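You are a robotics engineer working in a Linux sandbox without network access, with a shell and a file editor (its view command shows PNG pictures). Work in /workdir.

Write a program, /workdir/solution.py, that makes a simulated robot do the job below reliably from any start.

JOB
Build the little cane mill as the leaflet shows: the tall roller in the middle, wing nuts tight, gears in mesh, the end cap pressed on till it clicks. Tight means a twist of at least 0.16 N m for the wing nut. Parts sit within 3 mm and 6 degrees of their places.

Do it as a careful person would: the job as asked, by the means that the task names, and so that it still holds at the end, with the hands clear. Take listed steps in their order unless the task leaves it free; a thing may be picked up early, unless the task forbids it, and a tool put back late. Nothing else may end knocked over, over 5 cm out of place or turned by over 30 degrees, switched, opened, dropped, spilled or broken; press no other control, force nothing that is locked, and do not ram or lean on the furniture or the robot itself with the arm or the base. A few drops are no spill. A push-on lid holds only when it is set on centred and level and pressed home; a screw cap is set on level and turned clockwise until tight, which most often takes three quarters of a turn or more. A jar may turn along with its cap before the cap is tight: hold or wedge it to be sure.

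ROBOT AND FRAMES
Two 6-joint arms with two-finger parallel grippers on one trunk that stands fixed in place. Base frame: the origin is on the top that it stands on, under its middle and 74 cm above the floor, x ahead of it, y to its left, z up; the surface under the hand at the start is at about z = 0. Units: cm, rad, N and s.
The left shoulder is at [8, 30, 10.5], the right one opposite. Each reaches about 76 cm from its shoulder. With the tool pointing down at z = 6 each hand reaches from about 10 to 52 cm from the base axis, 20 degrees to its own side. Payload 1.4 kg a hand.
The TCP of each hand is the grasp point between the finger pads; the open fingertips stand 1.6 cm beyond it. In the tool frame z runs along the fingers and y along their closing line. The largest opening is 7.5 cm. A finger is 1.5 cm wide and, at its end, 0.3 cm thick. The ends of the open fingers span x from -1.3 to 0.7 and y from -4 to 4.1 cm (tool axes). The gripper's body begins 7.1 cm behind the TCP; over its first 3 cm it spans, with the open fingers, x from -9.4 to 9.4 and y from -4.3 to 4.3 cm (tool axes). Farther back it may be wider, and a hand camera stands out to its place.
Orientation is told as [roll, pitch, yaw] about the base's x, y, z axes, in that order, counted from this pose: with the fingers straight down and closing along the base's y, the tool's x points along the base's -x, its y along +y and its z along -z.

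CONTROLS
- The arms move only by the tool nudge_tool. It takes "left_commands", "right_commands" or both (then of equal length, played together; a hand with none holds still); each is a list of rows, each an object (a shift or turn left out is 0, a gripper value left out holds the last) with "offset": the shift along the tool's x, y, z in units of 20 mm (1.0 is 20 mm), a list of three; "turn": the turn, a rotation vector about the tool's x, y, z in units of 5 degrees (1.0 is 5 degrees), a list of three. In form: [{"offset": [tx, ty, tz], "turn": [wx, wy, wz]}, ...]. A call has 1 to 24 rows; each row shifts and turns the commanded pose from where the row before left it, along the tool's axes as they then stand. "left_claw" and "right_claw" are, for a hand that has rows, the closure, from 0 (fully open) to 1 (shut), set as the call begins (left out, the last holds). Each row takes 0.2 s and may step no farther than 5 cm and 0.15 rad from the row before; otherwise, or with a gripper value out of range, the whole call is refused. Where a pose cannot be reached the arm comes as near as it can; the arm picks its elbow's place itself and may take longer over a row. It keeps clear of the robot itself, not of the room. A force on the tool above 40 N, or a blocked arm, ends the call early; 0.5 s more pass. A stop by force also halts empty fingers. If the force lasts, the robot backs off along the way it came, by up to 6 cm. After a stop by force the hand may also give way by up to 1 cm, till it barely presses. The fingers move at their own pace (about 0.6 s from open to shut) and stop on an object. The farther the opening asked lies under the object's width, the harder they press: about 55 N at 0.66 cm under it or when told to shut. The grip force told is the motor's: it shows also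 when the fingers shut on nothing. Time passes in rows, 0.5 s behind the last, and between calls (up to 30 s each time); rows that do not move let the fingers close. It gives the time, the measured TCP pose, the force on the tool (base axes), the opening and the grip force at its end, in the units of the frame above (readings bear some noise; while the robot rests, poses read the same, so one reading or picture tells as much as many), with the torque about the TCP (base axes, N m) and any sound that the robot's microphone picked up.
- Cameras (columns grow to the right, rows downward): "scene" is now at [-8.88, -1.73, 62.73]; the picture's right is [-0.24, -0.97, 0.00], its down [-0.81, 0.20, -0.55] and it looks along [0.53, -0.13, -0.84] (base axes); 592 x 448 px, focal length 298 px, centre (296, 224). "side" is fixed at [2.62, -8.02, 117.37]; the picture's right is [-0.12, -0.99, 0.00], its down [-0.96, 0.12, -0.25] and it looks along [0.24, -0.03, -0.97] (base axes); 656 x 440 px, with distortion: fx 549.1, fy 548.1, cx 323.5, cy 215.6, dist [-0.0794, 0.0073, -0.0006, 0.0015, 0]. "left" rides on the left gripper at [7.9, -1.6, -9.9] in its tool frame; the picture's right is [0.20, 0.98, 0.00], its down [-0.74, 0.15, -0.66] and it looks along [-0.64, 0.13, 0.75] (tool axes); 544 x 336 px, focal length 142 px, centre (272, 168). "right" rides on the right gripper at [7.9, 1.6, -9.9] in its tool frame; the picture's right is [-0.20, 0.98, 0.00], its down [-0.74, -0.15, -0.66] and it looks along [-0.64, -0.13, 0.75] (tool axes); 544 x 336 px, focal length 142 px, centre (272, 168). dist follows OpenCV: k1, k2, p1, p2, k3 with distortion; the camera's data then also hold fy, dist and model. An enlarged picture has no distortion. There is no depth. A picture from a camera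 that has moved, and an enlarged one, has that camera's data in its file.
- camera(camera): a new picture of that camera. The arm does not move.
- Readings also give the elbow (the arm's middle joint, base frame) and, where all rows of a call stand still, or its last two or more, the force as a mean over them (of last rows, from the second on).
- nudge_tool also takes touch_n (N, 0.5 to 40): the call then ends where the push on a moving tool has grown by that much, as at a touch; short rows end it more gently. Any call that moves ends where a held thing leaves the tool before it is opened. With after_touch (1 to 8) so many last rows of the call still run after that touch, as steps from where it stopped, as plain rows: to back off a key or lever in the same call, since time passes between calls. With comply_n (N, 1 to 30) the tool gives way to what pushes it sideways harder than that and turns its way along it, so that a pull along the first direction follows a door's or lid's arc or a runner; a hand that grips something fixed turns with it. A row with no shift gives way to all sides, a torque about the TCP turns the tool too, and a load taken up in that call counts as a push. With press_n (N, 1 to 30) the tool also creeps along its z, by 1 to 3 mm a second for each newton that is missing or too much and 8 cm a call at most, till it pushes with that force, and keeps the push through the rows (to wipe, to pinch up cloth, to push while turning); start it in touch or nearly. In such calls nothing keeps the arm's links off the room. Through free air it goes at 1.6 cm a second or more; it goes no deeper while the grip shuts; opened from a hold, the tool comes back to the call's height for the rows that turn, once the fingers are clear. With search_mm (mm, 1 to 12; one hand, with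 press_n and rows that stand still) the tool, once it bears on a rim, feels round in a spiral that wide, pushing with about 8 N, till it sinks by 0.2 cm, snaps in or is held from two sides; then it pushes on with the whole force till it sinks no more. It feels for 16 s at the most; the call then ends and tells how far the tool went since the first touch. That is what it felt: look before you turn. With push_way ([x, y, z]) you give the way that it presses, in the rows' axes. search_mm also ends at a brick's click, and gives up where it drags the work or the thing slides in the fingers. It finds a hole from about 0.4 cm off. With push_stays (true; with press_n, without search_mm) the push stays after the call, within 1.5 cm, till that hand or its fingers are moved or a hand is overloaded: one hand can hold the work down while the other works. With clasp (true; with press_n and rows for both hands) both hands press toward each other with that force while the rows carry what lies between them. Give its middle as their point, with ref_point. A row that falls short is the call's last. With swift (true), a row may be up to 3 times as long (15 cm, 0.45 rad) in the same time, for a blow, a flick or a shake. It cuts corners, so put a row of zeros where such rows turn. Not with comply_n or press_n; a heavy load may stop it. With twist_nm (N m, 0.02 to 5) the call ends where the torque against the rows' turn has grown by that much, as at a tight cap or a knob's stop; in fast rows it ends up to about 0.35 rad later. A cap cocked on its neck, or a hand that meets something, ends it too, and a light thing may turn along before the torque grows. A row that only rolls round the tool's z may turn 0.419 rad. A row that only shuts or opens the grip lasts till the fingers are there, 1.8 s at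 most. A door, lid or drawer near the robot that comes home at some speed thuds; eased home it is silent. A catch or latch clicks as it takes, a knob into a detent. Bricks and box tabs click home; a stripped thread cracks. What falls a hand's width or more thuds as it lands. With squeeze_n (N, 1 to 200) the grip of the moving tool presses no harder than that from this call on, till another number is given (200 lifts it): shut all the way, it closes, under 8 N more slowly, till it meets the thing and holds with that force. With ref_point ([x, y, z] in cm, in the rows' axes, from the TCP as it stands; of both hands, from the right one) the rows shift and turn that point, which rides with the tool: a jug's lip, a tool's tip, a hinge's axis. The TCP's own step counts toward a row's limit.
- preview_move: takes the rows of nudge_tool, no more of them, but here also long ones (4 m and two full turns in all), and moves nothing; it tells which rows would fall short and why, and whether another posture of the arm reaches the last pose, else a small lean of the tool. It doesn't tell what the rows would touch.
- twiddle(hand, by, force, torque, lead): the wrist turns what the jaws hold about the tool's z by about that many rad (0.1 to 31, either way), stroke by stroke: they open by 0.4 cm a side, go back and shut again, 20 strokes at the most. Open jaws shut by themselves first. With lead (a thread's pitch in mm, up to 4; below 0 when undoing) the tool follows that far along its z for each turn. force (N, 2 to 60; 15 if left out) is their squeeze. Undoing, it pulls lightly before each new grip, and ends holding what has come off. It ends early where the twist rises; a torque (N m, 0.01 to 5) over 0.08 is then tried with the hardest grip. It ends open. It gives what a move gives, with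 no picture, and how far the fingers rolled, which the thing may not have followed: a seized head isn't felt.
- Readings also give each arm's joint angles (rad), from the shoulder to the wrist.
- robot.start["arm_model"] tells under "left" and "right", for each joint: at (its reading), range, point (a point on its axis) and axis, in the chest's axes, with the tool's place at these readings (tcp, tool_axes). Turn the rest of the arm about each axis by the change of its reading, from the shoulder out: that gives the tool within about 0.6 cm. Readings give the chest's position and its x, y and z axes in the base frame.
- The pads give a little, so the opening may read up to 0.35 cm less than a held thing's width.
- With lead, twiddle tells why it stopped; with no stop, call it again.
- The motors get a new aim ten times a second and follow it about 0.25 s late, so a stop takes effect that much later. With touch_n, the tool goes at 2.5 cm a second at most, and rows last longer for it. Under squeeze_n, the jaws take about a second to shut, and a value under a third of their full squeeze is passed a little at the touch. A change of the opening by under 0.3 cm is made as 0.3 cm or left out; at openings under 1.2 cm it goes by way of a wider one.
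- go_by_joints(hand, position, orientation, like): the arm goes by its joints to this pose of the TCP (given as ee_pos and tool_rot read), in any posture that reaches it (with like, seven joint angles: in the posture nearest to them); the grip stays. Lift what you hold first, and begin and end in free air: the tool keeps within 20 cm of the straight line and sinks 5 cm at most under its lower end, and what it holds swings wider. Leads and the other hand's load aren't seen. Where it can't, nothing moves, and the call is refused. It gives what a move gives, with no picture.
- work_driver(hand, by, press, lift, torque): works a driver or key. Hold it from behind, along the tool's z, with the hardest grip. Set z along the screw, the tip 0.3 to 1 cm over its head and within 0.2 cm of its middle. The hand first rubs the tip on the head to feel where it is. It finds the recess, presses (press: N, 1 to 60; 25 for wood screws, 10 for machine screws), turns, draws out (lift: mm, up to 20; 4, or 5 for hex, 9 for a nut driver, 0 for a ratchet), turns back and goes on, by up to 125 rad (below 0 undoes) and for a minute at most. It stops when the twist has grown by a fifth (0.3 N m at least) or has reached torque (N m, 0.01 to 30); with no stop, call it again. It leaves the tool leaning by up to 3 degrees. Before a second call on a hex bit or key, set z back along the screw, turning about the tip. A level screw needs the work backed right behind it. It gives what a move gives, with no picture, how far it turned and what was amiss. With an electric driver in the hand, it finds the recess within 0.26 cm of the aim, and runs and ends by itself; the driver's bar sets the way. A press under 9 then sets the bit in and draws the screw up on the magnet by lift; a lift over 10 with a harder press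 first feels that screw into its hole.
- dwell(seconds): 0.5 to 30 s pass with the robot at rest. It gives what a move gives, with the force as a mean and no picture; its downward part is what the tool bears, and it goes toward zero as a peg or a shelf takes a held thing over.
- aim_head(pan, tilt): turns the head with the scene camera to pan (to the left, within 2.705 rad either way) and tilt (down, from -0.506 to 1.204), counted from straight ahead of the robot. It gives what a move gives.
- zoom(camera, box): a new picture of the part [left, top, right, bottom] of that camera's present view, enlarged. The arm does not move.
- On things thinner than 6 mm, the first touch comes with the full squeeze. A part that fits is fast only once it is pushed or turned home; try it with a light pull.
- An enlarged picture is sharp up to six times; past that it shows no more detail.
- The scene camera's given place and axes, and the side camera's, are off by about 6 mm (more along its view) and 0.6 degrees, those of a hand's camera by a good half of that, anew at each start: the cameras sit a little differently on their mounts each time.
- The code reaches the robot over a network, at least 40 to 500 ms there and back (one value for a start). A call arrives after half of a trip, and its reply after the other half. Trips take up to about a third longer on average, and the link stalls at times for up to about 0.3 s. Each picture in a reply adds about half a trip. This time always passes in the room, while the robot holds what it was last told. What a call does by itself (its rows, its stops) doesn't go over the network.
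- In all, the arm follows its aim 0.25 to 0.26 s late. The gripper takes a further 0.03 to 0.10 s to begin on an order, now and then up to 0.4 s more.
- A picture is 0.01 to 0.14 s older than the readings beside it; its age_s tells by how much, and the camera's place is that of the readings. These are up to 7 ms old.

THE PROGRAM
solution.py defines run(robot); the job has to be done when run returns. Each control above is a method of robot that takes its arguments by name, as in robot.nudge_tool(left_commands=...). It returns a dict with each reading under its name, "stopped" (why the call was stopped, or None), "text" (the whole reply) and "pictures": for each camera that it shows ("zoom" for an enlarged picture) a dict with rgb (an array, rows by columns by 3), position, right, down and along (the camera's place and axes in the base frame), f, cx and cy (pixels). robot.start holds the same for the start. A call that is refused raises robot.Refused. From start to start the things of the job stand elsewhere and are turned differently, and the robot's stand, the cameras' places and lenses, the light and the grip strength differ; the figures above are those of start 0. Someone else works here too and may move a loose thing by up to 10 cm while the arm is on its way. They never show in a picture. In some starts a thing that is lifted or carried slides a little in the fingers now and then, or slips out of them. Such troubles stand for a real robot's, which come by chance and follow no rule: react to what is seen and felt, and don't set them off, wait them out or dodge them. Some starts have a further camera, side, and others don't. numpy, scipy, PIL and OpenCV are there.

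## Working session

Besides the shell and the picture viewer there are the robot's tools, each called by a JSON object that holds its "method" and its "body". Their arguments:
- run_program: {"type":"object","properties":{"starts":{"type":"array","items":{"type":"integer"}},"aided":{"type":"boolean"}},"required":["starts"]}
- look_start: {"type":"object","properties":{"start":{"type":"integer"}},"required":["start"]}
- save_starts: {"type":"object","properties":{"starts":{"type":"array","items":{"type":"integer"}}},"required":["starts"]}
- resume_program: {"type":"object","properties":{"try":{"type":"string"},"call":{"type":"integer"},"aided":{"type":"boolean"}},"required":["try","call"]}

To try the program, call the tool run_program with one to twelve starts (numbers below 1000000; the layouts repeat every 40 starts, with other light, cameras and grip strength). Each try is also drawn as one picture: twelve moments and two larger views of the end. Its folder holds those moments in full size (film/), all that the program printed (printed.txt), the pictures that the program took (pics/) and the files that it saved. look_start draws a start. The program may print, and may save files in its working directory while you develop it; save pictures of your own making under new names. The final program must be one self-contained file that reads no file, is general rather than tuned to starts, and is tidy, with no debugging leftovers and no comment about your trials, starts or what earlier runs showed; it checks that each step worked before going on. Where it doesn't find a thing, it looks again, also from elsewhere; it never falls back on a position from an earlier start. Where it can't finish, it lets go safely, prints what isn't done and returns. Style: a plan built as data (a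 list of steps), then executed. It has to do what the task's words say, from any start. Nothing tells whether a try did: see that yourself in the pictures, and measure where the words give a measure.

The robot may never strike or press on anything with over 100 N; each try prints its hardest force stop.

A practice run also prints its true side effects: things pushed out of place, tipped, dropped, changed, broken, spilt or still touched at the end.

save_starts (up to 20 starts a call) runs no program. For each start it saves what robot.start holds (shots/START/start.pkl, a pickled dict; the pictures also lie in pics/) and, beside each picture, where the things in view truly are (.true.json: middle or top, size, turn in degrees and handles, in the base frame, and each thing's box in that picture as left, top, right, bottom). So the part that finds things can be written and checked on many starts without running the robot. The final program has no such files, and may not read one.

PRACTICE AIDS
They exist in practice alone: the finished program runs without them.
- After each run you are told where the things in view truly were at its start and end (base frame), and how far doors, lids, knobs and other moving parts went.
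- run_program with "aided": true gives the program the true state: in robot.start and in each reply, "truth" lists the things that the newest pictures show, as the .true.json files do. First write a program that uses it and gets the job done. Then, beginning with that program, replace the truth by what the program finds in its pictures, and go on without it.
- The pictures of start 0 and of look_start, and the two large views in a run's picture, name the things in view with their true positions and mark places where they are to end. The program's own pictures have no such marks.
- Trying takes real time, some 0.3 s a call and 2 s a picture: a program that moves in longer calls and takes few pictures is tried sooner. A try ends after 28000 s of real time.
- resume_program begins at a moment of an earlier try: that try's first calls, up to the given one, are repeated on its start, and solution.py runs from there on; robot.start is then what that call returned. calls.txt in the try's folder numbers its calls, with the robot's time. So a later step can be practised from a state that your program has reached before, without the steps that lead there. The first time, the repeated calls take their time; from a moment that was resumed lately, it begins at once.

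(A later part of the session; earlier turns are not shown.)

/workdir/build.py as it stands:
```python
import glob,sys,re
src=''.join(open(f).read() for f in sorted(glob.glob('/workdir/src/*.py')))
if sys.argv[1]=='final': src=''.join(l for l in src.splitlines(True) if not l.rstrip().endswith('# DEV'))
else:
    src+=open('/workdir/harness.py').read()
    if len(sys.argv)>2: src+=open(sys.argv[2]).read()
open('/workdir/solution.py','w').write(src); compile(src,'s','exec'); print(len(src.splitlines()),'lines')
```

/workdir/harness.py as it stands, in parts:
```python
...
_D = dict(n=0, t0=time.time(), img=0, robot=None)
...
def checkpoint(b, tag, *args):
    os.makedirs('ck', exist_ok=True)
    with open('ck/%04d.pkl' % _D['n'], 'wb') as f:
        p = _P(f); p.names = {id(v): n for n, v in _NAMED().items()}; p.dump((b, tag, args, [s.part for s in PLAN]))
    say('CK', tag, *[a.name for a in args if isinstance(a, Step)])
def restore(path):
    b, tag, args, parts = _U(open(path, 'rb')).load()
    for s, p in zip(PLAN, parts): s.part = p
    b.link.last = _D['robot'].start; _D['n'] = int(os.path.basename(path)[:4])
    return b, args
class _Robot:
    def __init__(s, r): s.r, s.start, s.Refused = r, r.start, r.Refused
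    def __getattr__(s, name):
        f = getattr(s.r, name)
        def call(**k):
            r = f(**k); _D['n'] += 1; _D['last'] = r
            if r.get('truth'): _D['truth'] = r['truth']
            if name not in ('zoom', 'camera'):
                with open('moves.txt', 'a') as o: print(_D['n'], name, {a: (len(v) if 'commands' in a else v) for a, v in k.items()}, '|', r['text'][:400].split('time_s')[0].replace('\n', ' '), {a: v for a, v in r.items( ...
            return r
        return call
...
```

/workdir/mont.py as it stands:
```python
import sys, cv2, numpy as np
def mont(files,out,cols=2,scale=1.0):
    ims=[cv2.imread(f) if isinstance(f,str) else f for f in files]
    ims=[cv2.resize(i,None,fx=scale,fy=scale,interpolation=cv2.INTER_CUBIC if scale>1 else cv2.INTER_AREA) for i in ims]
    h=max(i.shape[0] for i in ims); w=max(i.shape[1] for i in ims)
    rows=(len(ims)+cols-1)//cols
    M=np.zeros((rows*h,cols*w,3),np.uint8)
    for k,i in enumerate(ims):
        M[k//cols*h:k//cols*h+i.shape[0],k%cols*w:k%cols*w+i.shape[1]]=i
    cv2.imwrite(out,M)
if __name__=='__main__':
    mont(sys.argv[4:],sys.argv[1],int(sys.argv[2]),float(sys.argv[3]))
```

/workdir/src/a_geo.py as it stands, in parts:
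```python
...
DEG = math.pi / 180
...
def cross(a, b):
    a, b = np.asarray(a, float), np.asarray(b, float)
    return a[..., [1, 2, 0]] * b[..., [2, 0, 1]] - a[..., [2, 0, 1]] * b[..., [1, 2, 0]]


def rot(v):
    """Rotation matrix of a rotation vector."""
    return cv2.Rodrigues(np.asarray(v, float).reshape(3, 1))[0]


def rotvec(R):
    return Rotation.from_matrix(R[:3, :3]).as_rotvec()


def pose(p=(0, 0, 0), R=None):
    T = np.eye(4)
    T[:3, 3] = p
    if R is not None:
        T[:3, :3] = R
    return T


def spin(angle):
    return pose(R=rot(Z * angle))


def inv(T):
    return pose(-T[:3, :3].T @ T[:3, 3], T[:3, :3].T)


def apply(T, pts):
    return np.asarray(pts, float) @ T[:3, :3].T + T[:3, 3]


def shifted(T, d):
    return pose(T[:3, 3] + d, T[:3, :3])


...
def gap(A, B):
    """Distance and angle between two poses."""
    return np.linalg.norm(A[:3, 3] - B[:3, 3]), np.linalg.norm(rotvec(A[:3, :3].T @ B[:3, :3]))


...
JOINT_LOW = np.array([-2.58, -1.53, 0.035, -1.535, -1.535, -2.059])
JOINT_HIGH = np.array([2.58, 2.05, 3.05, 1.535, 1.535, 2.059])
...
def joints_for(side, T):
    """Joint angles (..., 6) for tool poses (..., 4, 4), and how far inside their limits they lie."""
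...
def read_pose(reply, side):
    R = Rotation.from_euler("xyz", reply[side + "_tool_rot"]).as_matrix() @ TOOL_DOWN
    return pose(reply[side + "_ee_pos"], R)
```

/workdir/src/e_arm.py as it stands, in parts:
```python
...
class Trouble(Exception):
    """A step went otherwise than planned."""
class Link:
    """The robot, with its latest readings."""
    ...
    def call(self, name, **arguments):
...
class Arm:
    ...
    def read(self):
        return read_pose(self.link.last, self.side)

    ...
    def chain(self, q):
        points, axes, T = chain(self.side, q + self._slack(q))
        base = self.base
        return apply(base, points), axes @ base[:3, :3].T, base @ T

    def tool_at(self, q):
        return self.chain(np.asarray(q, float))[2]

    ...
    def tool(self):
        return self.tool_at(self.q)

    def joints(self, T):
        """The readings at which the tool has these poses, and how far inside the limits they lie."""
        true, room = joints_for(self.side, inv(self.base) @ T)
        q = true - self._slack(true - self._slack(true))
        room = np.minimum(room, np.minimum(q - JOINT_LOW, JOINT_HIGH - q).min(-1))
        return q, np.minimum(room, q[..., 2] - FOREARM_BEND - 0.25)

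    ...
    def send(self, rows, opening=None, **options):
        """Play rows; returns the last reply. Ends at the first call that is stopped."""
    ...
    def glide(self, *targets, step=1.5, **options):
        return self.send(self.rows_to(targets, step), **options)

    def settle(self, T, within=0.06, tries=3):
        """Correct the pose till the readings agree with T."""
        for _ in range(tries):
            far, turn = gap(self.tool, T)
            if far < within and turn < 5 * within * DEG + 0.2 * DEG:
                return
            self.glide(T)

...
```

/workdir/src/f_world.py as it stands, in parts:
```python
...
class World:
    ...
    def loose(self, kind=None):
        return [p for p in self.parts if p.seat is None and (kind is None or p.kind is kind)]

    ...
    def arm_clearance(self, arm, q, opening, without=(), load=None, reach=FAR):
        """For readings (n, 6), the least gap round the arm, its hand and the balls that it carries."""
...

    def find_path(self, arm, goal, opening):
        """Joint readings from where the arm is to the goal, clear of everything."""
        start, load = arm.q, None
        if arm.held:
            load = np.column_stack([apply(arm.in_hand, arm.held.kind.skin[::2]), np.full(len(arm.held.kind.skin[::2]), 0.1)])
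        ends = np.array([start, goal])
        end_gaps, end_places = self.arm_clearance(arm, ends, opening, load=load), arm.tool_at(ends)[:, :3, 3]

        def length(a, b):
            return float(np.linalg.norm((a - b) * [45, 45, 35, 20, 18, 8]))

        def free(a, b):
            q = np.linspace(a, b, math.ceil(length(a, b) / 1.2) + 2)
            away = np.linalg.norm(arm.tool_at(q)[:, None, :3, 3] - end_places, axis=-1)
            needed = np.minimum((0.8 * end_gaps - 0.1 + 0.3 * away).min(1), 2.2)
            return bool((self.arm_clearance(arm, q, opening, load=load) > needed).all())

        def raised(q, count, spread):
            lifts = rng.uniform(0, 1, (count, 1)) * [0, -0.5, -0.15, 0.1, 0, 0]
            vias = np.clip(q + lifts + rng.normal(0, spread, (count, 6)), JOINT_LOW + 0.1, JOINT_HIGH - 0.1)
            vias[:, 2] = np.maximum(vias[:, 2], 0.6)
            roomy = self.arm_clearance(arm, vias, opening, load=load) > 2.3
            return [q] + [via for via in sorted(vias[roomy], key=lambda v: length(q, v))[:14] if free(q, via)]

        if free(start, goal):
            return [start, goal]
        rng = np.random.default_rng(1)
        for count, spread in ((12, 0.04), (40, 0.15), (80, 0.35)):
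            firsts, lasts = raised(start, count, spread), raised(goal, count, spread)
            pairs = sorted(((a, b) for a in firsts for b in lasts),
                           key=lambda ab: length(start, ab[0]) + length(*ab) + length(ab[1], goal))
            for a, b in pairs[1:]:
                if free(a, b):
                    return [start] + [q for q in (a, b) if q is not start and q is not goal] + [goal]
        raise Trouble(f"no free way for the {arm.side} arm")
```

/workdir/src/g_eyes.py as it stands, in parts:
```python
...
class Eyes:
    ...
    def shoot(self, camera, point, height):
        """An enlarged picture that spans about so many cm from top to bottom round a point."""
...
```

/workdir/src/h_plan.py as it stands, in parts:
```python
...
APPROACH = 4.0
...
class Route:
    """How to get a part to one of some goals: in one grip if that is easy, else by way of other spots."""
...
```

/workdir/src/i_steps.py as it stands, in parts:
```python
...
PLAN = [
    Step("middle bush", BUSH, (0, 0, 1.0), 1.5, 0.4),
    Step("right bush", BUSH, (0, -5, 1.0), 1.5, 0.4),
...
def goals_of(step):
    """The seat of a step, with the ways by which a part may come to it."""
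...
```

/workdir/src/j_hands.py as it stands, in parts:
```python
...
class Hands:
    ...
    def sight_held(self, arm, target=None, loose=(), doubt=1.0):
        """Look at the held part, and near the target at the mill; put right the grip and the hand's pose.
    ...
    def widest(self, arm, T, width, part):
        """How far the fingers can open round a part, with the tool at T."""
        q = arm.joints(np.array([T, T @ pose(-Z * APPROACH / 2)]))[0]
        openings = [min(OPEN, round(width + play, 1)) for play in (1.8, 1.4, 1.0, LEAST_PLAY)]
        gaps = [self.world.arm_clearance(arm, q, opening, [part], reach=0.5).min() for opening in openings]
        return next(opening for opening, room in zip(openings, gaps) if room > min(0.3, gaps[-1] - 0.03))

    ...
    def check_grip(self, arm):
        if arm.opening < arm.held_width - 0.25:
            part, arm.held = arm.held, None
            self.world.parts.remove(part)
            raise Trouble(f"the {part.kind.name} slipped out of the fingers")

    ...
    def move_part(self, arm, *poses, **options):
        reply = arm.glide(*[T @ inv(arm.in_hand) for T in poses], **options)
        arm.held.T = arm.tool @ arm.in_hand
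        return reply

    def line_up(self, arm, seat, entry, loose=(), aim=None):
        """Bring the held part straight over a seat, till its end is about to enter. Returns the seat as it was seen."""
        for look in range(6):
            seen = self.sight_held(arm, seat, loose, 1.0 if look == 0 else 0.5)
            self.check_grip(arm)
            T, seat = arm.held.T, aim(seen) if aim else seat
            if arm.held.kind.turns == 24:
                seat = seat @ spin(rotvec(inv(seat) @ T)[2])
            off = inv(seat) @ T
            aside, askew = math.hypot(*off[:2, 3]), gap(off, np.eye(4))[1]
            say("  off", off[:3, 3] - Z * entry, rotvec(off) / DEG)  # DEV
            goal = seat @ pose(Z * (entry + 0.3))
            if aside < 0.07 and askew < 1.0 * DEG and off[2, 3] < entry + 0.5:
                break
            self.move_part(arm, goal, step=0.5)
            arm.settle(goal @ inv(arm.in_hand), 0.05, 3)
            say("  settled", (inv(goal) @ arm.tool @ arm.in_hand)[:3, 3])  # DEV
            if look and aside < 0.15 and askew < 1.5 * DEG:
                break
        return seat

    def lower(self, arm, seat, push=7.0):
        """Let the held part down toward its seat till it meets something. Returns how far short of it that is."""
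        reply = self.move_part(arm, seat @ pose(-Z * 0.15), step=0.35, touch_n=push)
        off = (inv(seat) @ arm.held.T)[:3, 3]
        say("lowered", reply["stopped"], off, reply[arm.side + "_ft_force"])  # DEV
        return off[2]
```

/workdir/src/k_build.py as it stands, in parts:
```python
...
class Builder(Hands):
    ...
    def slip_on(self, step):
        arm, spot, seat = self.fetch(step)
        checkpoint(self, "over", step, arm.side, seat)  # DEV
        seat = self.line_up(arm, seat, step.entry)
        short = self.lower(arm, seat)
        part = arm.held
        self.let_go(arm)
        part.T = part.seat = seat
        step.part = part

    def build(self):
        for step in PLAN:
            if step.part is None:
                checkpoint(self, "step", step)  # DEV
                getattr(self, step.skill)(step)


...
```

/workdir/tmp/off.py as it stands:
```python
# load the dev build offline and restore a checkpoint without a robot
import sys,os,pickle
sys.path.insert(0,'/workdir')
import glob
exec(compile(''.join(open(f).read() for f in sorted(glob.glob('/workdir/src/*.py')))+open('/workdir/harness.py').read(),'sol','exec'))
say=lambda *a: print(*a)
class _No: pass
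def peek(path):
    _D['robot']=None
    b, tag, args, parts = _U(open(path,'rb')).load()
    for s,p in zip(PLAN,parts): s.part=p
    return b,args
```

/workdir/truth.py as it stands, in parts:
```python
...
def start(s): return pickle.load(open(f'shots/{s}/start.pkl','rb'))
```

{"method": "resume_program", "body": {"try": "012_start20", "call": 179, "aided": true}}

```text
start 20: the program ran to its end; ended at 230 s after 12 calls; force stops 0; side effects: none; picture: runs/015_start20/film.png
truly, at the start (base frame, cm): bronze bush middle [32.7, 28.1, 2.4], turned -125.0 degrees; side roller middle [49.1, 31.4, 7.1], turned -27.0 degrees; iron gear middle [46.1, -37.2, 2.4], turned -40.0 degrees; bronze bush middle [22.7, 15.7, 2.4], turned 103.0 degrees; king roller middle [46.5, 8.0, 8.9], turned -90.0 degrees; iron gear middle [49.1, -50.8, 2.4], turned 175.0 degrees; bronze bush middle [22.8, 24.3, 2.4], turned -6.0 degrees; side roller middle [46.5, 17.0, 7.2], turned -90.0 degrees; iron gear middle [33.9, -55.4, 2.4], turned -62.0 degrees; spacer tube middle [27.0, 16.0, 5.0], turned -90.0 degrees; spacer tube middle [27.0, 8.0, 5.0], turned -90.0 degrees; bridge plate middle [47.5, -12.0, 2.5], turned -90.0 degrees; mill crank middle [32.9, -37.8, 4.7], turned 100.0 degrees; wing nut middle [17.1, -27.1, 1.1], turned -118.0 degrees; wing nut middle [25.2, -57.4, 1.1], turned 36.0 degrees; end cap middle [17.3, -47.3, 0.8], turned 128.0 degrees
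truly, at the end (base frame, cm): bronze bush middle [30.4, -11.8, 3.4], turned 90.0 degrees; side roller middle [49.1, 31.4, 7.1], turned -27.0 degrees; iron gear middle [46.1, -37.2, 2.4], turned -40.0 degrees; bronze bush middle [34.2, -17.2, 4.4], turned 90.0 degrees; king roller middle [46.5, 8.0, 8.9], turned -90.0 degrees; iron gear middle [49.1, -50.8, 2.4], turned 175.0 degrees; bronze bush middle [22.8, 24.3, 2.4], turned -6.0 degrees; side roller middle [46.5, 17.0, 7.2], turned -90.0 degrees; iron gear middle [33.9, -55.4, 2.4], turned -62.0 degrees; spacer tube middle [27.0, 16.0, 5.0], turned -90.0 degrees; spacer tube middle [27.0, 8.0, 5.0], turned -90.0 degrees; bridge plate middle [47.5, -12.0, 2.5], turned -90.0 degrees; mill crank middle [32.9, -37.8, 4.7], turned 100.0 degrees; wing nut middle [17.1, -27.1, 1.1], turned -118.0 degrees; wing nut middle [25.2, -57.4, 1.1], turned 36.0 degrees; mill foot middle [32.7, -12.4, 7.7], turned -90.0 degrees
```

```bash
cd /workdir && cat runs/015_start20/log.txt | cut -c1-400; python mont.py tmp/a.png 2 1 runs/015_start20/snap_*.png
```

```text
 181    2 0 [('bronze bush', [33.0, -11.6, 4.0], 147.0, 5), ('bronze bush', [32.5, -17.1, 3.5], 87.0, 0), ('bronze bush', [22.8, 24.3, 2.4], -6.0, 0), ('mill foot', [31.2, -12.0, 7.7], -90.0, 0)]
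 184   11 1 [('bronze bush', [33.1, -11.7, 4.5], 147.0, 5), ('bronze bush', [32.5, -17.1, 3.5], 87.0, 0), ('bronze bush', [22.8, 24.3, 2.4], -6.0, 0), ('mill foot', [31.2, -12.0, 7.7], -90.0, 0)]
 187   25 2 [('bronze bush', [33.7, -12.3, 4.6], 75.0, 7), ('bronze bush', [33.1, -17.2, 3.5], 87.0, 0), ('bronze bush', [22.8, 24.3, 2.4], -6.0, 0), ('mill foot', [31.9, -12.2, 7.7], -90.0, 0)]
 190   40 3 [('bronze bush', [34.5, -12.5, 4.6], 75.0, 7), ('bronze bush', [33.8, -17.3, 3.5], 87.0, 0), ('bronze bush', [22.8, 24.3, 2.4], -6.0, 0), ('mill foot', [32.6, -12.3, 7.7], -90.0, 0)]
 191   46 END
```

View /workdir/tmp/a.png

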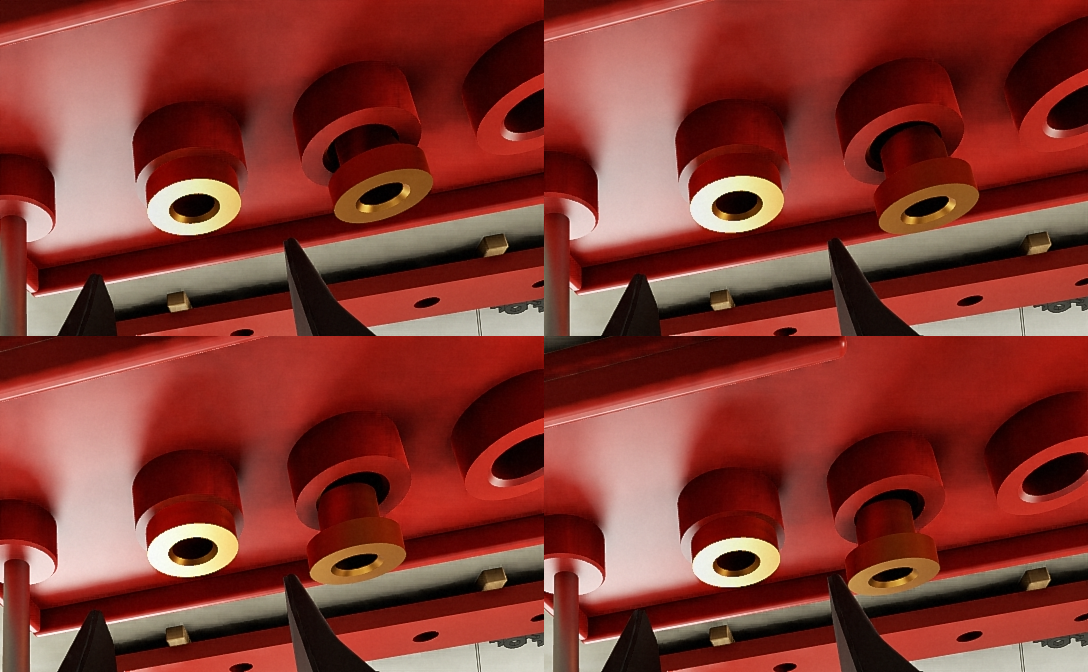

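```bash
cd /workdir
python - <<'EOF'
import re
p='/workdir/harness.py'; s=open(p).read()
s=s.replace("""'|', r['text'][:400].split('time_s')[0].replace('\\n', ' '), {a: v for a, v in r.items() if 'sound' in a or 'hear' in a}, file=o)""",
"""'|', extra(r), file=o)""")
s=s.replace("class _Robot:","""def extra(r): return ' / '.join(l for l in r['text'].splitlines() if not l.startswith(('time_s', 'left_', 'right_', 'chest', 'head', 'left joints', 'right joints')))[:500]
def truths(*names):
    r = _D['robot'].r.camera(camera='scene') if False else _D['robot'].camera(camera='scene')
    return [(t['name'], t['centre'], t['yaw'], t['tilt']) for t in r.get('truth', []) if any(n in t['name'] for n in names)]
def snap(b, tag, camera, point, height):
    os.makedirs('dbg', exist_ok=True); cv2.imwrite('dbg/%04d_%s.jpg' % (_D['n'], tag), b.eyes.shoot(camera, np.array(point, float), height).rgb[..., ::-1])
class _Robot:""")
open(p,'w').write(s)

p='/workdir/src/j_hands.py'; s=open(p).read()
a=s.index("    def line_up(")
s=s[:a]+'''    def line_up(self, arm, seat, entry, loose=(), aim=None):
        """Bring the held part straight over a seat, till its end is about to enter. Returns the seat as it was seen."""
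        for look in range(6):
            seen = self.sight_held(arm, seat, loose, 1.0 if look == 0 else 0.5)
            self.check_grip(arm)
            T, seat = arm.held.T, aim(seen) if aim else seat
            if arm.held.kind.turns == 24:
                seat = seat @ spin(rotvec(inv(seat) @ T)[2])
            off = inv(seat) @ T
            aside, askew = math.hypot(*off[:2, 3]), gap(off, np.eye(4))[1]
            say("  off", off[:3, 3] - Z * entry, rotvec(off) / DEG)  # DEV
            if aside < 0.11 + 0.02 * look and askew < 1.5 * DEG and off[2, 3] < entry + 0.55:
                break
            goal = seat @ pose(Z * (entry + 0.3))
            self.move_part(arm, goal, step=0.5)
            arm.settle(goal @ inv(arm.in_hand), 0.08, 2)
            say("  settled", (inv(goal) @ arm.tool @ arm.in_hand)[:3, 3])  # DEV
        return seat

    def height_over(self, arm, seat):
        arm.held.T = arm.tool @ arm.in_hand
        return arm.held.T[2, 3] - seat[2, 3]

    def sink(self, arm, depth, push):
        """Move the held part straight down by that much, or till the push has grown by that much."""
        return arm.glide(shifted(arm.tool, -Z * depth), step=0.4, touch_n=push)

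    def feel_in(self, arm, push=10, width=4):
        """Press the held part down and feel round for its way in."""
        way = arm.tool[:3, :3].T @ -Z
        return arm.send([{}] * 3, press_n=push, search_mm=width, push_way=way.tolist())

    def lower(self, arm, seat, spare=0.0, push=14.0):
        """Let the held part down to its seat, or that much short of it. Returns how far short it stays."""
        reply = self.move_part(arm, shifted(seat, Z * (spare - 0.1)), step=0.4, touch_n=push)
        short = self.height_over(arm, seat)
        say("lowered", extra(reply)[:30], (inv(seat) @ arm.held.T)[:3, 3], reply[arm.side + "_ft_force"])  # DEV
        for _ in range(2):
            if short > spare + 0.15 and reply[arm.side + "_ft_force"][2] < 0.7 * push:
                reply = self.sink(arm, short - spare + 0.1, 0.7 * push)
                short = self.height_over(arm, seat)
                say("  sunk", extra(reply)[:30], (inv(seat) @ arm.held.T)[:3, 3], reply[arm.side + "_ft_force"])  # DEV
        if short > spare + 0.25:
            reply = self.feel_in(arm)
            short = self.height_over(arm, seat)
            say("  felt", extra(reply), (inv(seat) @ arm.held.T)[:3, 3], reply[arm.side + "_ft_force"])  # DEV
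        return short
'''
open(p,'w').write(s)

p='/workdir/src/k_build.py'; s=open(p).read()
s=s.replace("""        short = self.lower(arm, seat)
        part = arm.held
""","""        checkpoint(self, "lined", step, arm.side, seat)  # DEV
        if self.lower(arm, seat) > step.spare + 0.25:
            raise Trouble(f"the {step.name} doesn't go in")
        part = arm.held
""")
s=s.replace("""        step.part = part
""","""        step.part = part
        snap(self, "done", arm.side, part.middle, 2 * part.kind.shape.radius + 6)  # DEV
        say("TRUE", truths(part.kind.name.split()[-1], "foot"))  # DEV
""")
open(p,'w').write(s)
EOF
cat > exp/x.py <<'EOF'
def experiment(robot):
    b, args = restore('/workdir/runs/012_start20/ck/0090.pkl')
    b.build()
EOF
python build.py dev exp/x.py
```

```text
2137 lines
```

{"method": "resume_program", "body": {"try": "012_start20", "call": 90, "aided": true}}

```text
start 20: the program ran to its end; ended at 240 s after 96 calls; force stops 0; side effects: none; picture: runs/016_start20/film.png
truly, at the start (base frame, cm): bronze bush middle [32.7, 28.1, 2.4], turned -125.0 degrees; side roller middle [49.1, 31.4, 7.1], turned -27.0 degrees; iron gear middle [46.1, -37.2, 2.4], turned -40.0 degrees; bronze bush middle [22.7, 15.7, 2.4], turned 103.0 degrees; king roller middle [46.5, 8.0, 8.9], turned -90.0 degrees; iron gear middle [49.1, -50.8, 2.4], turned 175.0 degrees; bronze bush middle [22.8, 24.3, 2.4], turned -6.0 degrees; side roller middle [46.5, 17.0, 7.2], turned -90.0 degrees; iron gear middle [33.9, -55.4, 2.4], turned -62.0 degrees; spacer tube middle [27.0, 16.0, 5.0], turned -90.0 degrees; spacer tube middle [27.0, 8.0, 5.0], turned -90.0 degrees; bridge plate middle [47.5, -12.0, 2.5], turned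 -90.0 degrees; mill crank middle [32.9, -37.8, 4.7], turned 100.0 degrees; wing nut middle [17.1, -27.1, 1.1], turned -118.0 degrees; wing nut middle [25.2, -57.4, 1.1], turned 36.0 degrees; end cap middle [17.3, -47.3, 0.8], turned 128.0 degrees
truly, at the end (base frame, cm): bronze bush middle [32.5, -12.0, 3.5], turned 174.0 degrees; side roller middle [49.1, 31.4, 7.1], turned -27.0 degrees; iron gear middle [46.1, -37.2, 2.4], turned -40.0 degrees; bronze bush middle [32.5, -17.0, 3.5], turned 87.0 degrees; king roller middle [46.5, 8.0, 8.9], turned -90.0 degrees; iron gear middle [49.1, -50.8, 2.4], turned 175.0 degrees; bronze bush middle [32.5, -7.0, 3.5], turned -81.0 degrees; side roller middle [46.5, 17.0, 7.2], turned -90.0 degrees; iron gear middle [33.9, -55.4, 2.4], turned -62.0 degrees; spacer tube middle [27.0, 16.0, 5.0], turned -90.0 degrees; spacer tube middle [27.0, 8.0, 5.0], turned -90.0 degrees; bridge plate middle [47.5, -12.0, 2.5], turned -90.0 degrees; mill crank middle [32.9, -37.8, 4.7], turned 100.0 degrees; wing nut middle [17.1, -27.1, 1.1], turned -118.0 degrees; wing nut middle [25.2, -57.4, 1.1], turned 36.0 degrees; end cap middle [17.3, -47.3, 0.8], turned 128.0 degrees
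```

```bash
cd /workdir && cat runs/016_start20/log.txt | grep -v '^ *File\|^    [ a-z~^]' | grep -v ' held \| sight ' | cut -c1-260
```

```text
  90    0 CK step middle bush
  90    1 route middle bush left 1.7 [ 0.19 40.06  1.16] w 2.8 lean 20 [0.   0.49 2.89]
 100   14 at grip None [0.06 0.02 0.01] open 4.61/4.60 [-0.5, 0.0, 1.2]
 101   18 gripped 2.67 of 2.80 52.1 [0.4, -0.3, -0.1]
 102   20 lifted [0.2, 0.5, -2.0] 2.67
 106   28 CK over middle bush
 110   31   off [ 0.27 -0.01  0.77] [-0.41 -0.93  0.  ]
 112   33   settled [-0.04 -0.06 -0.03]
 116   36   off [-0.06 -0.06  0.32] [ 0.09 -0.23 -0.  ]
 116   36 CK lined middle bush
 117   40 lowered  [0.03 0.11 0.11] [2.3, -3.0, 8.8]
 121   43 TRUE [('bronze bush', [32.5, -12.0, 3.5], 174.0, 0), ('bronze bush', [22.7, 15.7, 2.4], 103.0, 0), ('bronze bush', [22.8, 24.3, 2.4], -6.0, 0)]
 121   43 CK step right bush
 121   44 route right bush right 1.9 [-9.77 27.7   1.05] w 2.8 lean 30 [0.   0.71 3.05]
 133   59 at grip None [ 0.1  -0.02  0.07] open 4.61/4.60 [-0.5, -0.6, 1.4]
 134   60 gripped 2.69 of 2.80 51.9 [-0.8, -2.3, 0.5]
 135   62 lifted [-0.3, 1.0, -1.7] 2.69
 140   70 CK over right bush
 144   74   off [0.07 0.13 1.05] [-0.51 -0.27  0.  ]
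 145   75   settled [-0.01 -0.01 -0.06]
 149   78   off [-0.   -0.02  0.27] [-0.26 -0.2  -0.  ]
 149   78 CK lined right bush
 150   82 lowered  [0.07 0.04 0.15] [-1.2, 0.2, 7.0]
 154   87 TRUE [('bronze bush', [32.5, -12.0, 3.5], 174.0, 0), ('bronze bush', [32.5, -17.0, 3.5], 87.0, 0), ('bronze bush', [22.8, 24.3, 2.4], -6.0, 0)]
 154   87 CK step left bush
 154   87 route left bush left 1.7 [-9.7  36.28  1.11] w 2.8 lean 10 [0.   0.31 2.96]
 166  100 at grip None [ 0.08  0.08 -0.04] open 4.57/4.60 [0.8, -0.6, 1.5]
 167  105 gripped 2.64 of 2.80 51.7 [0.1, -0.4, 0.4]
 168  108 lifted [-1.1, 1.3, -1.2] 2.64
 172  117 CK over left bush
 176  120   off [-0.17  0.06  0.96] [-0.44 -0.48 -0.  ]
 177  122   settled [ 0.06 -0.04  0.02]
 181  125   off [ 0.04 -0.04  0.34] [ 0.08 -0.14  0.  ]
 181  125 CK lined left bush
 182  130 lowered  [0.01 0.01 0.1 ] [-4.8, 4.4, 1.2]
 186  134 TRUE [('bronze bush', [32.5, -12.0, 3.5], 174.0, 0), ('bronze bush', [32.5, -17.0, 3.5], 87.0, 0), ('bronze bush', [32.5, -7.0, 3.5], -81.0, 0)]
 186  134 CK step tall roller
 186  136 route tall roller left 0.6 [14.   19.98  7.66] w 4.7 lean 60 [0.   0.37 5.16]
 186  137 Traceback (most recent call last):
<run_path>.Trouble: no free way for the left arm

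 186  137 END
```

```bash
cd /workdir && export OMP_NUM_THREADS=1 OPENBLAS_NUM_THREADS=1 && cat > tmp/d1.py <<'EOF'
exec(open('/workdir/tmp/off.py').read())
b,a=peek('/workdir/runs/016_start20/ck/0186.pkl')
step=a[0]; r=Route(b.world,b.world.loose(step.kind)[0],goals_of(step)); arm=r.arm
T=r.start@r.grip@pose(-Z*APPROACH); print(T); q,room=arm.joints(T); print(arm.q,q,room)
op=b.widest(arm,r.start@r.grip,r.width,r.part); print(op)
print(b.world.arm_clearance(arm,np.array([arm.q,q]),op))
for d in (0,1,2,3,4,5,6,8):
    print(d,b.world.arm_clearance(arm,arm.joints(np.array([arm.tool@pose(-Z*d),T@pose(-Z*d),shifted(arm.tool,Z*d),shifted(T,Z*d)]))[0],op))
EOF
python tmp/d1.py
```

```text
[[-0.48  0.26  0.84 10.3 ]
 [ 0.13  0.97 -0.22 20.97]
 [-0.87  0.   -0.5   7.25]
 [ 0.    0.    0.    1.  ]]
[-0.95  0.7   0.97  1.25  0.05  0.06] [-0.63 -0.02  2.31 -0.21 -0.3  -0.24] 0.7172298046588215
6.4
[1.43 0.78]
0 [1.43 0.78 1.43 0.78]
1 [1.97 0.42 2.09 0.78]
2 [2.11 0.25 2.42 0.79]
3 [2.09 0.3  2.57 0.87]
4 [2.08 0.56 2.73 1.24]
5 [2.04 1.   2.87 1.84]
6 [2.03 1.49 3.   2.57]
8 [2.26 2.45 2.72 3.  ]
```

```bash
cd /workdir && export OMP_NUM_THREADS=1 OPENBLAS_NUM_THREADS=1 && python - <<'EOF'
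p='/workdir/src/f_world.py'; s=open(p).read()
a=s.index("    def find_path(")
s=s[:a]+'''    def find_path(self, arm, goal, opening):
        """Joint readings from where the arm is to the goal, clear of everything."""
        start, load, rng = arm.q, None, np.random.default_rng(1)
        if arm.held:
            skin = apply(arm.in_hand, arm.held.kind.skin[::2])
            load = np.column_stack([skin, np.full(len(skin), 0.1)])
        ends = np.array([start, goal])
        end_gaps, end_places = self.arm_clearance(arm, ends, opening, load=load), arm.tool_at(ends)[:, :3, 3]

        def length(path):
            return float(np.linalg.norm(np.diff(path, axis=0) * [45, 45, 35, 20, 18, 8], axis=1).sum())

        def room_to_spare(q):
            away = np.linalg.norm(arm.tool_at(q)[:, None, :3, 3] - end_places, axis=-1)
            needed = np.minimum((0.8 * end_gaps - 0.1 + growth * away).min(1), margin)
            return self.arm_clearance(arm, q, opening, load=load) - needed

        def free(a, b):
            q = np.linspace(a, b, math.ceil(length([a, b])) + 2)
            return room_to_spare(q[len(q) // 8::len(q) // 4 + 1]).min() > 0 and room_to_spare(q).min() > 0

        def onward(paths, spread):
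            """Some of the paths, carried on by a step up or aside into more room."""
            longer = []
            for path in paths:
                q, T = path[-1], arm.tool_at(path[-1])
                lifted, room = arm.joints(np.array([shifted(T, Z * height) for height in (2.5, 5, 8, 12)]))
                lifts = rng.uniform(0, 1, (24, 1)) * [0, -0.5, -0.15, 0.1, 0, 0]
                vias = np.clip(q + lifts + rng.normal(0, spread, (24, 6)), JOINT_LOW + 0.1, JOINT_HIGH - 0.1)
                vias = np.vstack([lifted[room > 0.03], vias[vias[:, 2] > 0.6]])
                gaps = self.arm_clearance(arm, vias, opening, load=load)
                longer += [(length(path + [via]) - 25 * room, path + [via]) for via, room in zip(vias, gaps)]
            longer.sort(key=lambda pair: pair[0])
            return list(itertools.islice((path for _, path in longer[:30] if free(*path[-2:])), 6))

        for growth, margin in ((0.3, 2.2), (0.12, 1.5), (0.04, 0.8)):
            firsts, lasts = [[start]], [[goal]]
            for spread in (None, 0.04, 0.15, 0.35):
                known = len(firsts), len(lasts)
                if spread:
                    firsts += onward(firsts[:1] + firsts[1:][-6::2], spread)
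                    lasts += onward(lasts[:1] + lasts[1:][-6::2], spread)
                pairs = [(a, b) for i, a in enumerate(firsts) for j, b in enumerate(lasts)
                         if not spread or i >= known[0] or j >= known[1]]
                for a, b in sorted(pairs, key=lambda ab: length(ab[0] + ab[1][::-1])):
                    if free(a[-1], b[-1]):
                        return a + b[::-1]
        raise Trouble(f"no free way for the {arm.side} arm")
'''
open(p,'w').write(s)
p='/workdir/src/i_steps.py'; s=open(p).read()
s=s.replace("1.0), 1.5, 0.4)","1.1), 1.4)")
open(p,'w').write(s)
EOF
cat >> tmp/d1.py <<'EOF'
t=time.time(); P=b.world.find_path(arm,q,op); print(time.time()-t); print(np.array(P)); print(arm.tool_at(np.array(P))[:,:3,3])
EOF
python tmp/d1.py | tail -12
cat > exp/x.py <<'EOF'
def experiment(robot):
    b, args = restore('/workdir/runs/016_start20/ck/0186.pkl')
    b.build()
EOF
python build.py dev exp/x.py; tail -3 runs/016_start20/calls.txt
```

```text
3 [2.09 0.3  2.57 0.87]
4 [2.08 0.56 2.73 1.24]
5 [2.04 1.   2.87 1.84]
6 [2.03 1.49 3.   2.57]
8 [2.26 2.45 2.72 3.  ]
0.2755582332611084
[[-0.95  0.7   0.97  1.25  0.05  0.06]
 [-0.43 -0.42  2.21 -0.1   0.01 -0.1 ]
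 [-0.63 -0.02  2.31 -0.21 -0.3  -0.24]]
[[-0.4   5.94  7.88]
 [ 9.56 24.76 25.57]
 [10.3  20.97  7.25]]
2150 lines
184 239.9 s nudge_tool
185 240.0 s zoom
186 240.1 s camera
```

{"method": "resume_program", "body": {"try": "016_start20", "call": 186, "aided": true}}

```text
start 20: the program ran to its end; ended at 255 s after 15 calls; force stops 0; side effects: mill roller1 is still touched; picture: runs/017_start20/film.png
truly, at the start (base frame, cm): bronze bush middle [32.7, 28.1, 2.4], turned -125.0 degrees; side roller middle [49.1, 31.4, 7.1], turned -27.0 degrees; iron gear middle [46.1, -37.2, 2.4], turned -40.0 degrees; bronze bush middle [22.7, 15.7, 2.4], turned 103.0 degrees; king roller middle [46.5, 8.0, 8.9], turned -90.0 degrees; iron gear middle [49.1, -50.8, 2.4], turned 175.0 degrees; bronze bush middle [22.8, 24.3, 2.4], turned -6.0 degrees; side roller middle [46.5, 17.0, 7.2], turned -90.0 degrees; iron gear middle [33.9, -55.4, 2.4], turned -62.0 degrees; spacer tube middle [27.0, 16.0, 5.0], turned -90.0 degrees; spacer tube middle [27.0, 8.0, 5.0], turned -90.0 degrees; bridge plate middle [47.5, -12.0, 2.5], turned -90.0 degrees; mill crank middle [32.9, -37.8, 4.7], turned 100.0 degrees; wing nut middle [17.1, -27.1, 1.1], turned -118.0 degrees; wing nut middle [25.2, -57.4, 1.1], turned 36.0 degrees; end cap middle [17.3, -47.3, 0.8], turned 128.0 degrees
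truly, at the end (base frame, cm): bronze bush middle [32.4, -12.0, 3.5], turned 174.0 degrees; side roller middle [48.9, 31.5, 7.1], turned -27.0 degrees; iron gear middle [46.1, -37.1, 2.4], turned -40.0 degrees; bronze bush middle [32.5, -17.0, 3.5], turned 87.0 degrees; king roller middle [45.3, 8.3, 10.3], turned -92.0 degrees; iron gear middle [49.1, -50.7, 2.4], turned 175.0 degrees; bronze bush middle [32.4, -7.0, 3.5], turned -80.0 degrees; side roller middle [46.4, 17.1, 7.2], turned -90.0 degrees; iron gear middle [33.9, -55.4, 2.4], turned -62.0 degrees; spacer tube middle [26.8, 16.0, 5.0], turned -90.0 degrees; spacer tube middle [26.9, 8.0, 5.0], turned -90.0 degrees; bridge plate middle [47.4, -11.9, 2.5], turned -90.0 degrees; mill crank middle [32.9, -37.8, 4.7], turned 100.0 degrees; wing nut middle [17.1, -27.1, 1.1], turned -118.0 degrees; wing nut middle [25.2, -57.4, 1.1], turned 36.0 degrees; end cap middle [17.3, -47.3, 0.8], turned 128.0 degrees
```

```bash
cd /workdir && cat > lg.sh <<'EOF'
#!/bin/bash
# lg.sh run [from] [all]
d=$(ls -d /workdir/runs/$1* | tail -1)
if [ -n "$3" ]; then f='^ *File\|^    [ a-z~^]'; else f='^ *File\|^    [ a-z~^]\| held \| sight \| cal \|settled\|lifted\| CK over\| CK lined'; fi
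awk -v n=${2:-0} '$1+0>=n || $1+0==0' $d/log.txt | grep -v "$f" | cut -c1-${W:-260}
EOF
chmod +x lg.sh; ./lg.sh 017
```

```text
 186    0 CK step tall roller
 186    1 route tall roller left 0.6 [14.   19.98  7.66] w 4.7 lean 60 [0.   0.37 5.16]
 196   12 at grip None [ 0.01 -0.05  0.03] open 6.44/6.40 [-0.2, -0.5, 0.9]
 197   17 gripped 4.62 of 4.65 52.2 [-0.8, 2.0, -0.1]
 201   35 Traceback (most recent call last):
<run_path>.Trouble: no free way for the left arm

 201   35 END
```

```bash
cd /workdir && ./lg.sh 017 0 all; cat runs/017_start20/moves.txt | cut -c1-200; ls runs/017_start20/dbg; python mont.py tmp/a.png 1 0.9 runs/017_start20/dbg/*held.jpg
```

```text
 186    0 CK step tall roller
 186    1 route tall roller left 0.6 [14.   19.98  7.66] w 4.7 lean 60 [0.   0.37 5.16]
 190    8 sight king roller [0.56 0.   0.41] [310, 0, 127] part [-0.02  0.   -0.  ] tool [ 0.17 -0.09  0.01]
 196   12 at grip None [ 0.01 -0.05  0.03] open 6.44/6.40 [-0.2, -0.5, 0.9]
 197   17 gripped 4.62 of 4.65 52.2 [-0.8, 2.0, -0.1]
 198   30 lifted [0.9, 0.4, -6.8] 4.62
 201   33 held king roller [0.34 0.66 0.  ] [169, 13, 0] all 0.37 grip [ 0.03 -0.06  0.08] 4.2 tool [0.01 0.11 0.02] 0.0 sd [0.2  0.06 0.21]
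 201   35 Traceback (most recent call last):
<run_path>.Trouble: no free way for the left arm

 201   35 END
187 nudge_tool {'left_commands': 18, 'left_claw': 0.1466666666666666} | 
191 nudge_tool {'left_commands': 1} | 
192 nudge_tool {'left_commands': 1} | 
193 nudge_tool {'left_commands': 1} | 
194 nudge_tool {'left_commands': 4, 'touch_n': 12} | 
195 nudge_tool {'left_commands': 1} | 
196 nudge_tool {'left_commands': 1} | 
197 nudge_tool {'left_commands': 1, 'left_claw': 1.0} | 
198 nudge_tool {'left_commands': 5} | 
0190_sight.jpg
0201_held.jpg
```

View /workdir/tmp/a.png

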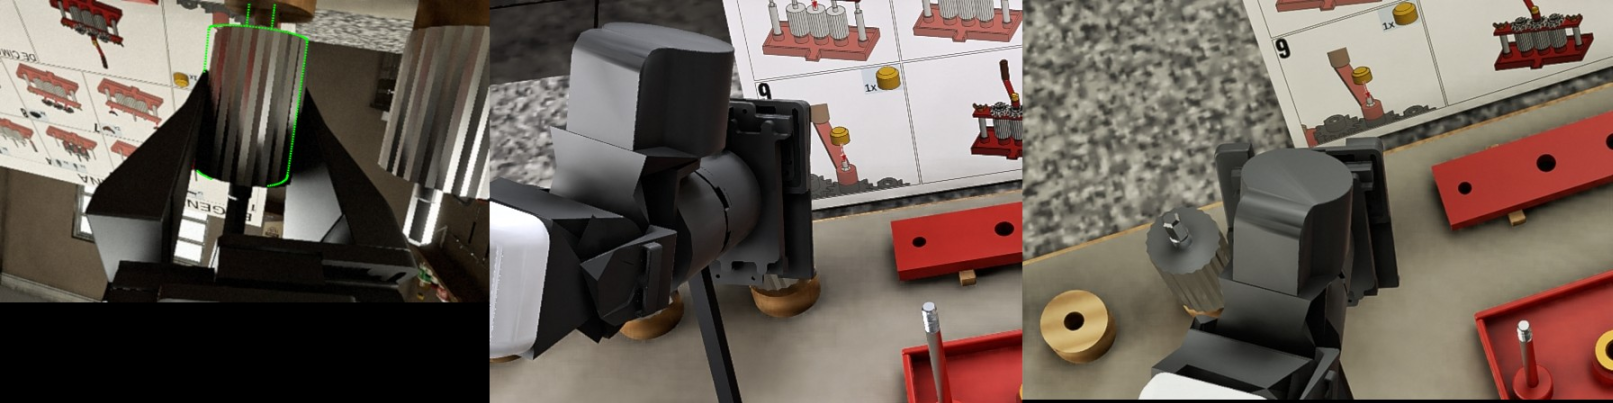

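```bash
cd /workdir && cat > exp/x.py <<'EOF'
def experiment(robot):
    L = Link(robot); out = []
    def rec(rows):
        r = L.call('nudge_tool', left_commands=rows); r.pop('pictures', None); out.append((rows, r))
        say(r['left_ee_pos'], r['left_tool_rot'], r['left_ft_force'], r['left_torque'])
    rec([{}, {}, {}])
    def move(d, w=(0, 0, 0)):
        R = read_pose(L.last, 'left')[:3, :3]
        rec([{'offset': (R.T @ d / 2).tolist(), 'turn': (R.T @ np.array(w) / 5).tolist()}, {}, {}, {}])
    for k in range(8): move(Z * 1.0)
    rng = np.random.default_rng(0)
    for k in range(6):
        d, w = rng.normal(0, .5, 3), rng.normal(0, 2, 3)
        move(d, w); move(-d, -w)
    pickle.dump(out, open('data.pkl', 'wb'))
EOF
python build.py dev exp/x.py
```

```text
2162 lines
```

{"method": "resume_program", "body": {"try": "017_start20", "call": 197}}

```text
start 20: the program ran to its end; ended at 282 s after 21 calls; force stops 0; side effects: mill roller1 is still touched; picture: runs/018_start20/film.png
truly, at the start (base frame, cm): bronze bush middle [32.7, 28.1, 2.4], turned -125.0 degrees; side roller middle [49.1, 31.4, 7.1], turned -27.0 degrees; iron gear middle [46.1, -37.2, 2.4], turned -40.0 degrees; bronze bush middle [22.7, 15.7, 2.4], turned 103.0 degrees; king roller middle [46.5, 8.0, 8.9], turned -90.0 degrees; iron gear middle [49.1, -50.8, 2.4], turned 175.0 degrees; bronze bush middle [22.8, 24.3, 2.4], turned -6.0 degrees; side roller middle [46.5, 17.0, 7.2], turned -90.0 degrees; iron gear middle [33.9, -55.4, 2.4], turned -62.0 degrees; spacer tube middle [27.0, 16.0, 5.0], turned -90.0 degrees; spacer tube middle [27.0, 8.0, 5.0], turned -90.0 degrees; bridge plate middle [47.5, -12.0, 2.5], turned -90.0 degrees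; mill crank middle [32.9, -37.8, 4.7], turned 100.0 degrees; wing nut middle [17.1, -27.1, 1.1], turned -118.0 degrees; wing nut middle [25.2, -57.4, 1.1], turned 36.0 degrees; end cap middle [17.3, -47.3, 0.8], turned 128.0 degrees
truly, at the end (base frame, cm): bronze bush middle [32.5, -12.0, 3.5], turned 174.0 degrees; side roller middle [49.1, 31.4, 7.1], turned -27.0 degrees; iron gear middle [46.1, -37.2, 2.4], turned -40.0 degrees; bronze bush middle [32.5, -17.0, 3.5], turned 87.0 degrees; king roller middle [44.6, 8.3, 15.2], turned -92.0 degrees; iron gear middle [49.1, -50.8, 2.4], turned 175.0 degrees; bronze bush middle [32.5, -7.0, 3.5], turned -81.0 degrees; side roller middle [46.5, 17.0, 7.2], turned -90.0 degrees; iron gear middle [33.9, -55.4, 2.4], turned -62.0 degrees; spacer tube middle [27.0, 16.0, 5.0], turned -90.0 degrees; spacer tube middle [27.0, 8.0, 5.0], turned -90.0 degrees; bridge plate middle [47.5, -12.0, 2.5], turned -90.0 degrees; mill crank middle [32.9, -37.8, 4.7], turned 100.0 degrees; wing nut middle [17.1, -27.1, 1.1], turned -118.0 degrees; wing nut middle [25.2, -57.4, 1.1], turned 36.0 degrees; end cap middle [17.3, -47.3, 0.8], turned 128.0 degrees
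```

```bash
cd /workdir && ./lg.sh 018; cat > tmp/k1.py <<'EOF'
exec(open('/workdir/tmp/off.py').read())
out=pickle.load(open('/workdir/runs/018_start20/data.pkl','rb'))
side='left'
def tau(r):
    q=joints_for(side,read_pose(r,side))[0]; P,A,T=chain(side,q)
    J=np.hstack([cross(A,(T[:3,3]-P)/100),A])
    return q,J@np.r_[r[side+'_ft_force'],r[side+'_torque']]
Q,TAU=map(np.array,zip(*[tau(r) for _,r in out]))
def cmd(x):
    T=chain(side,Q[0]+x)[2]; o=[]
    for rows,_ in out:
        for row in rows: T=T@pose(np.array(row.get('offset',(0,0,0)))*2,rot(np.array(row.get('turn',(0,0,0)))*5*DEG))
        o.append(joints_for(side,T)[0])
    return np.array(o)
def f(p): return ((cmd(p[:6])-Q)*p[6:]+TAU).ravel()
s=optimize.least_squares(f,np.r_[np.zeros(6),[80,80,80,10,10,10]]); np.set_printoptions(precision=3); print(s.x); print(f(s.x).reshape(-1,6).std(0)); print(TAU[::2]); print((cmd(s.x[:6])-Q)[::2]/DEG)
EOF
python tmp/k1.py
```

```text
   1    5 [45.6, 7.42, 7.6] [-0.119, -1.086, -0.141] [-1.3, 1.0, 0.1] [-0.08, 0.05, -0.07]
   2   11 [45.37, 7.55, 7.92] [-0.105, -1.065, -0.159] [6.3, -3.7, -8.3] [-0.13, -0.26, 0.04]
   3   16 [45.14, 7.62, 8.6] [-0.094, -1.047, -0.171] [2.2, -0.7, -7.6] [-0.12, -0.16, -0.02]
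   4   21 [44.88, 7.65, 9.45] [-0.089, -1.041, -0.176] [1.9, -0.8, -7.4] [-0.08, -0.11, 0.0]
   5   24 [44.65, 7.85, 10.05] [-0.076, -1.025, -0.186] [0.9, 0.1, -5.4] [-0.03, -0.05, -0.03]
   6   25 [44.58, 7.93, 10.95] [-0.075, -1.023, -0.189] [1.2, -1.2, -6.1] [-0.02, 0.0, -0.03]
   7   27 [44.52, 8.01, 11.98] [-0.075, -1.024, -0.188] [0.4, 0.0, -4.9] [-0.03, -0.02, 0.0]
   8   28 [44.47, 8.05, 12.96] [-0.075, -1.025, -0.187] [1.2, -0.4, -5.9] [-0.02, -0.03, -0.01]
   9   30 [44.39, 8.1, 14.01] [-0.075, -1.024, -0.188] [0.8, -0.5, -6.2] [0.0, -0.03, 0.0]
  10   32 [44.4, 8.03, 14.32] [-0.06, -1.038, -0.192] [2.1, -1.2, -4.8] [-0.05, 0.05, -0.01]
  11   33 [44.35, 8.06, 14.18] [-0.067, -1.03, -0.194] [-1.4, 1.0, -4.4] [-0.02, 0.02, -0.01]
  12   35 [45.01, 8.48, 13.83] [-0.133, -1.053, -0.134] [0.5, 0.9, -3.4] [0.02, -0.01, 0.03]
  13   36 [44.41, 8.02, 14.15] [-0.077, -1.026, -0.187] [-0.7, 0.8, -5.5] [-0.04, 0.03, -0.06]
  14   37 [43.22, 7.97, 13.26] [-0.096, -1.038, -0.183] [2.9, -1.9, -3.2] [0.02, 0.02, -0.03]
  15   39 [44.31, 8.03, 14.29] [-0.079, -1.033, -0.185] [-2.5, 0.8, -5.1] [-0.03, -0.02, 0.01]
  16   40 [44.51, 8.58, 14.25] [0.019, -1.039, -0.26] [-1.8, 1.0, -4.9] [-0.03, 0.0, -0.03]
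  17   41 [44.22, 8.08, 14.19] [-0.068, -1.024, -0.197] [-0.6, 0.5, -5.0] [-0.03, -0.01, -0.03]
  18   43 [44.68, 8.2, 13.84] [-0.113, -1.045, -0.148] [0.4, 0.0, -3.4] [0.01, 0.03, -0.03]
  19   44 [44.29, 8.02, 14.02] [-0.075, -1.024, -0.19] [-0.1, 1.0, -6.2] [-0.01, -0.03, 0.01]
  20   45 [43.85, 7.82, 14.06] [-0.047, -1.018, -0.208] [2.5, -0.9, -4.1] [-0.05, 0.02, -0.02]
  21   47 [44.22, 7.94, 14.11] [-0.073, -1.021, -0.19] [-1.6, 0.6, -4.8] [0.01, 0.05, 0.03]
  21   47 END
[  0.022  -0.018  -0.013  -0.027   0.003   0.069  -5.823  95.054 105.031  10.03    5.623   0.144]
[0.165 0.564 0.571 0.341 0.084 0.042]
[[ 0.032 -0.     0.432  0.226  0.036 -0.019]
 [ 0.198  3.022  2.224  0.817  0.125 -0.042]
 [ 0.208  2.228  1.95   0.781  0.054  0.026]
 [ 0.088  2.04   1.91   0.776  0.076 -0.007]
 [-0.017  2.615  2.362  0.913  0.134  0.005]
 [ 0.066  1.791  2.246  1.062  0.053  0.018]
 [ 0.093  2.28   2.549  1.141  0.11   0.027]
 [-0.233  2.014  2.684  1.279  0.144 -0.01 ]
 [ 0.03   2.041  2.252  0.982  0.099  0.016]
 [ 0.371  2.551  2.721  1.168 -0.036  0.046]
 [-0.094  2.002  2.438  1.161  0.099 -0.003]]
[[ 1.242 -1.024 -0.75  -1.567  0.159  3.97 ]
 [ 0.919 -1.575 -0.707 -3.348 -0.699  3.878]
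 [ 0.852 -1.548 -0.994 -4.46  -0.764  3.911]
 [ 0.511 -1.432 -1.196 -4.381 -1.117  3.703]
 [ 0.291 -1.309 -1.204 -4.467 -1.315  3.604]
 [ 0.54  -1.107 -1.228 -4.387 -0.871  3.459]
 [ 0.371 -1.309 -0.961 -4.595 -1.289  3.637]
 [ 0.515 -0.899 -1.367 -4.199 -1.086  3.62 ]
 [ 0.52  -0.98  -1.1   -4.952 -1.146  3.474]
 [ 0.49  -1.252 -1.243 -4.513 -1.221  3.666]
 [ 0.706 -1.276 -0.852 -5.116 -0.969  3.855]]
```

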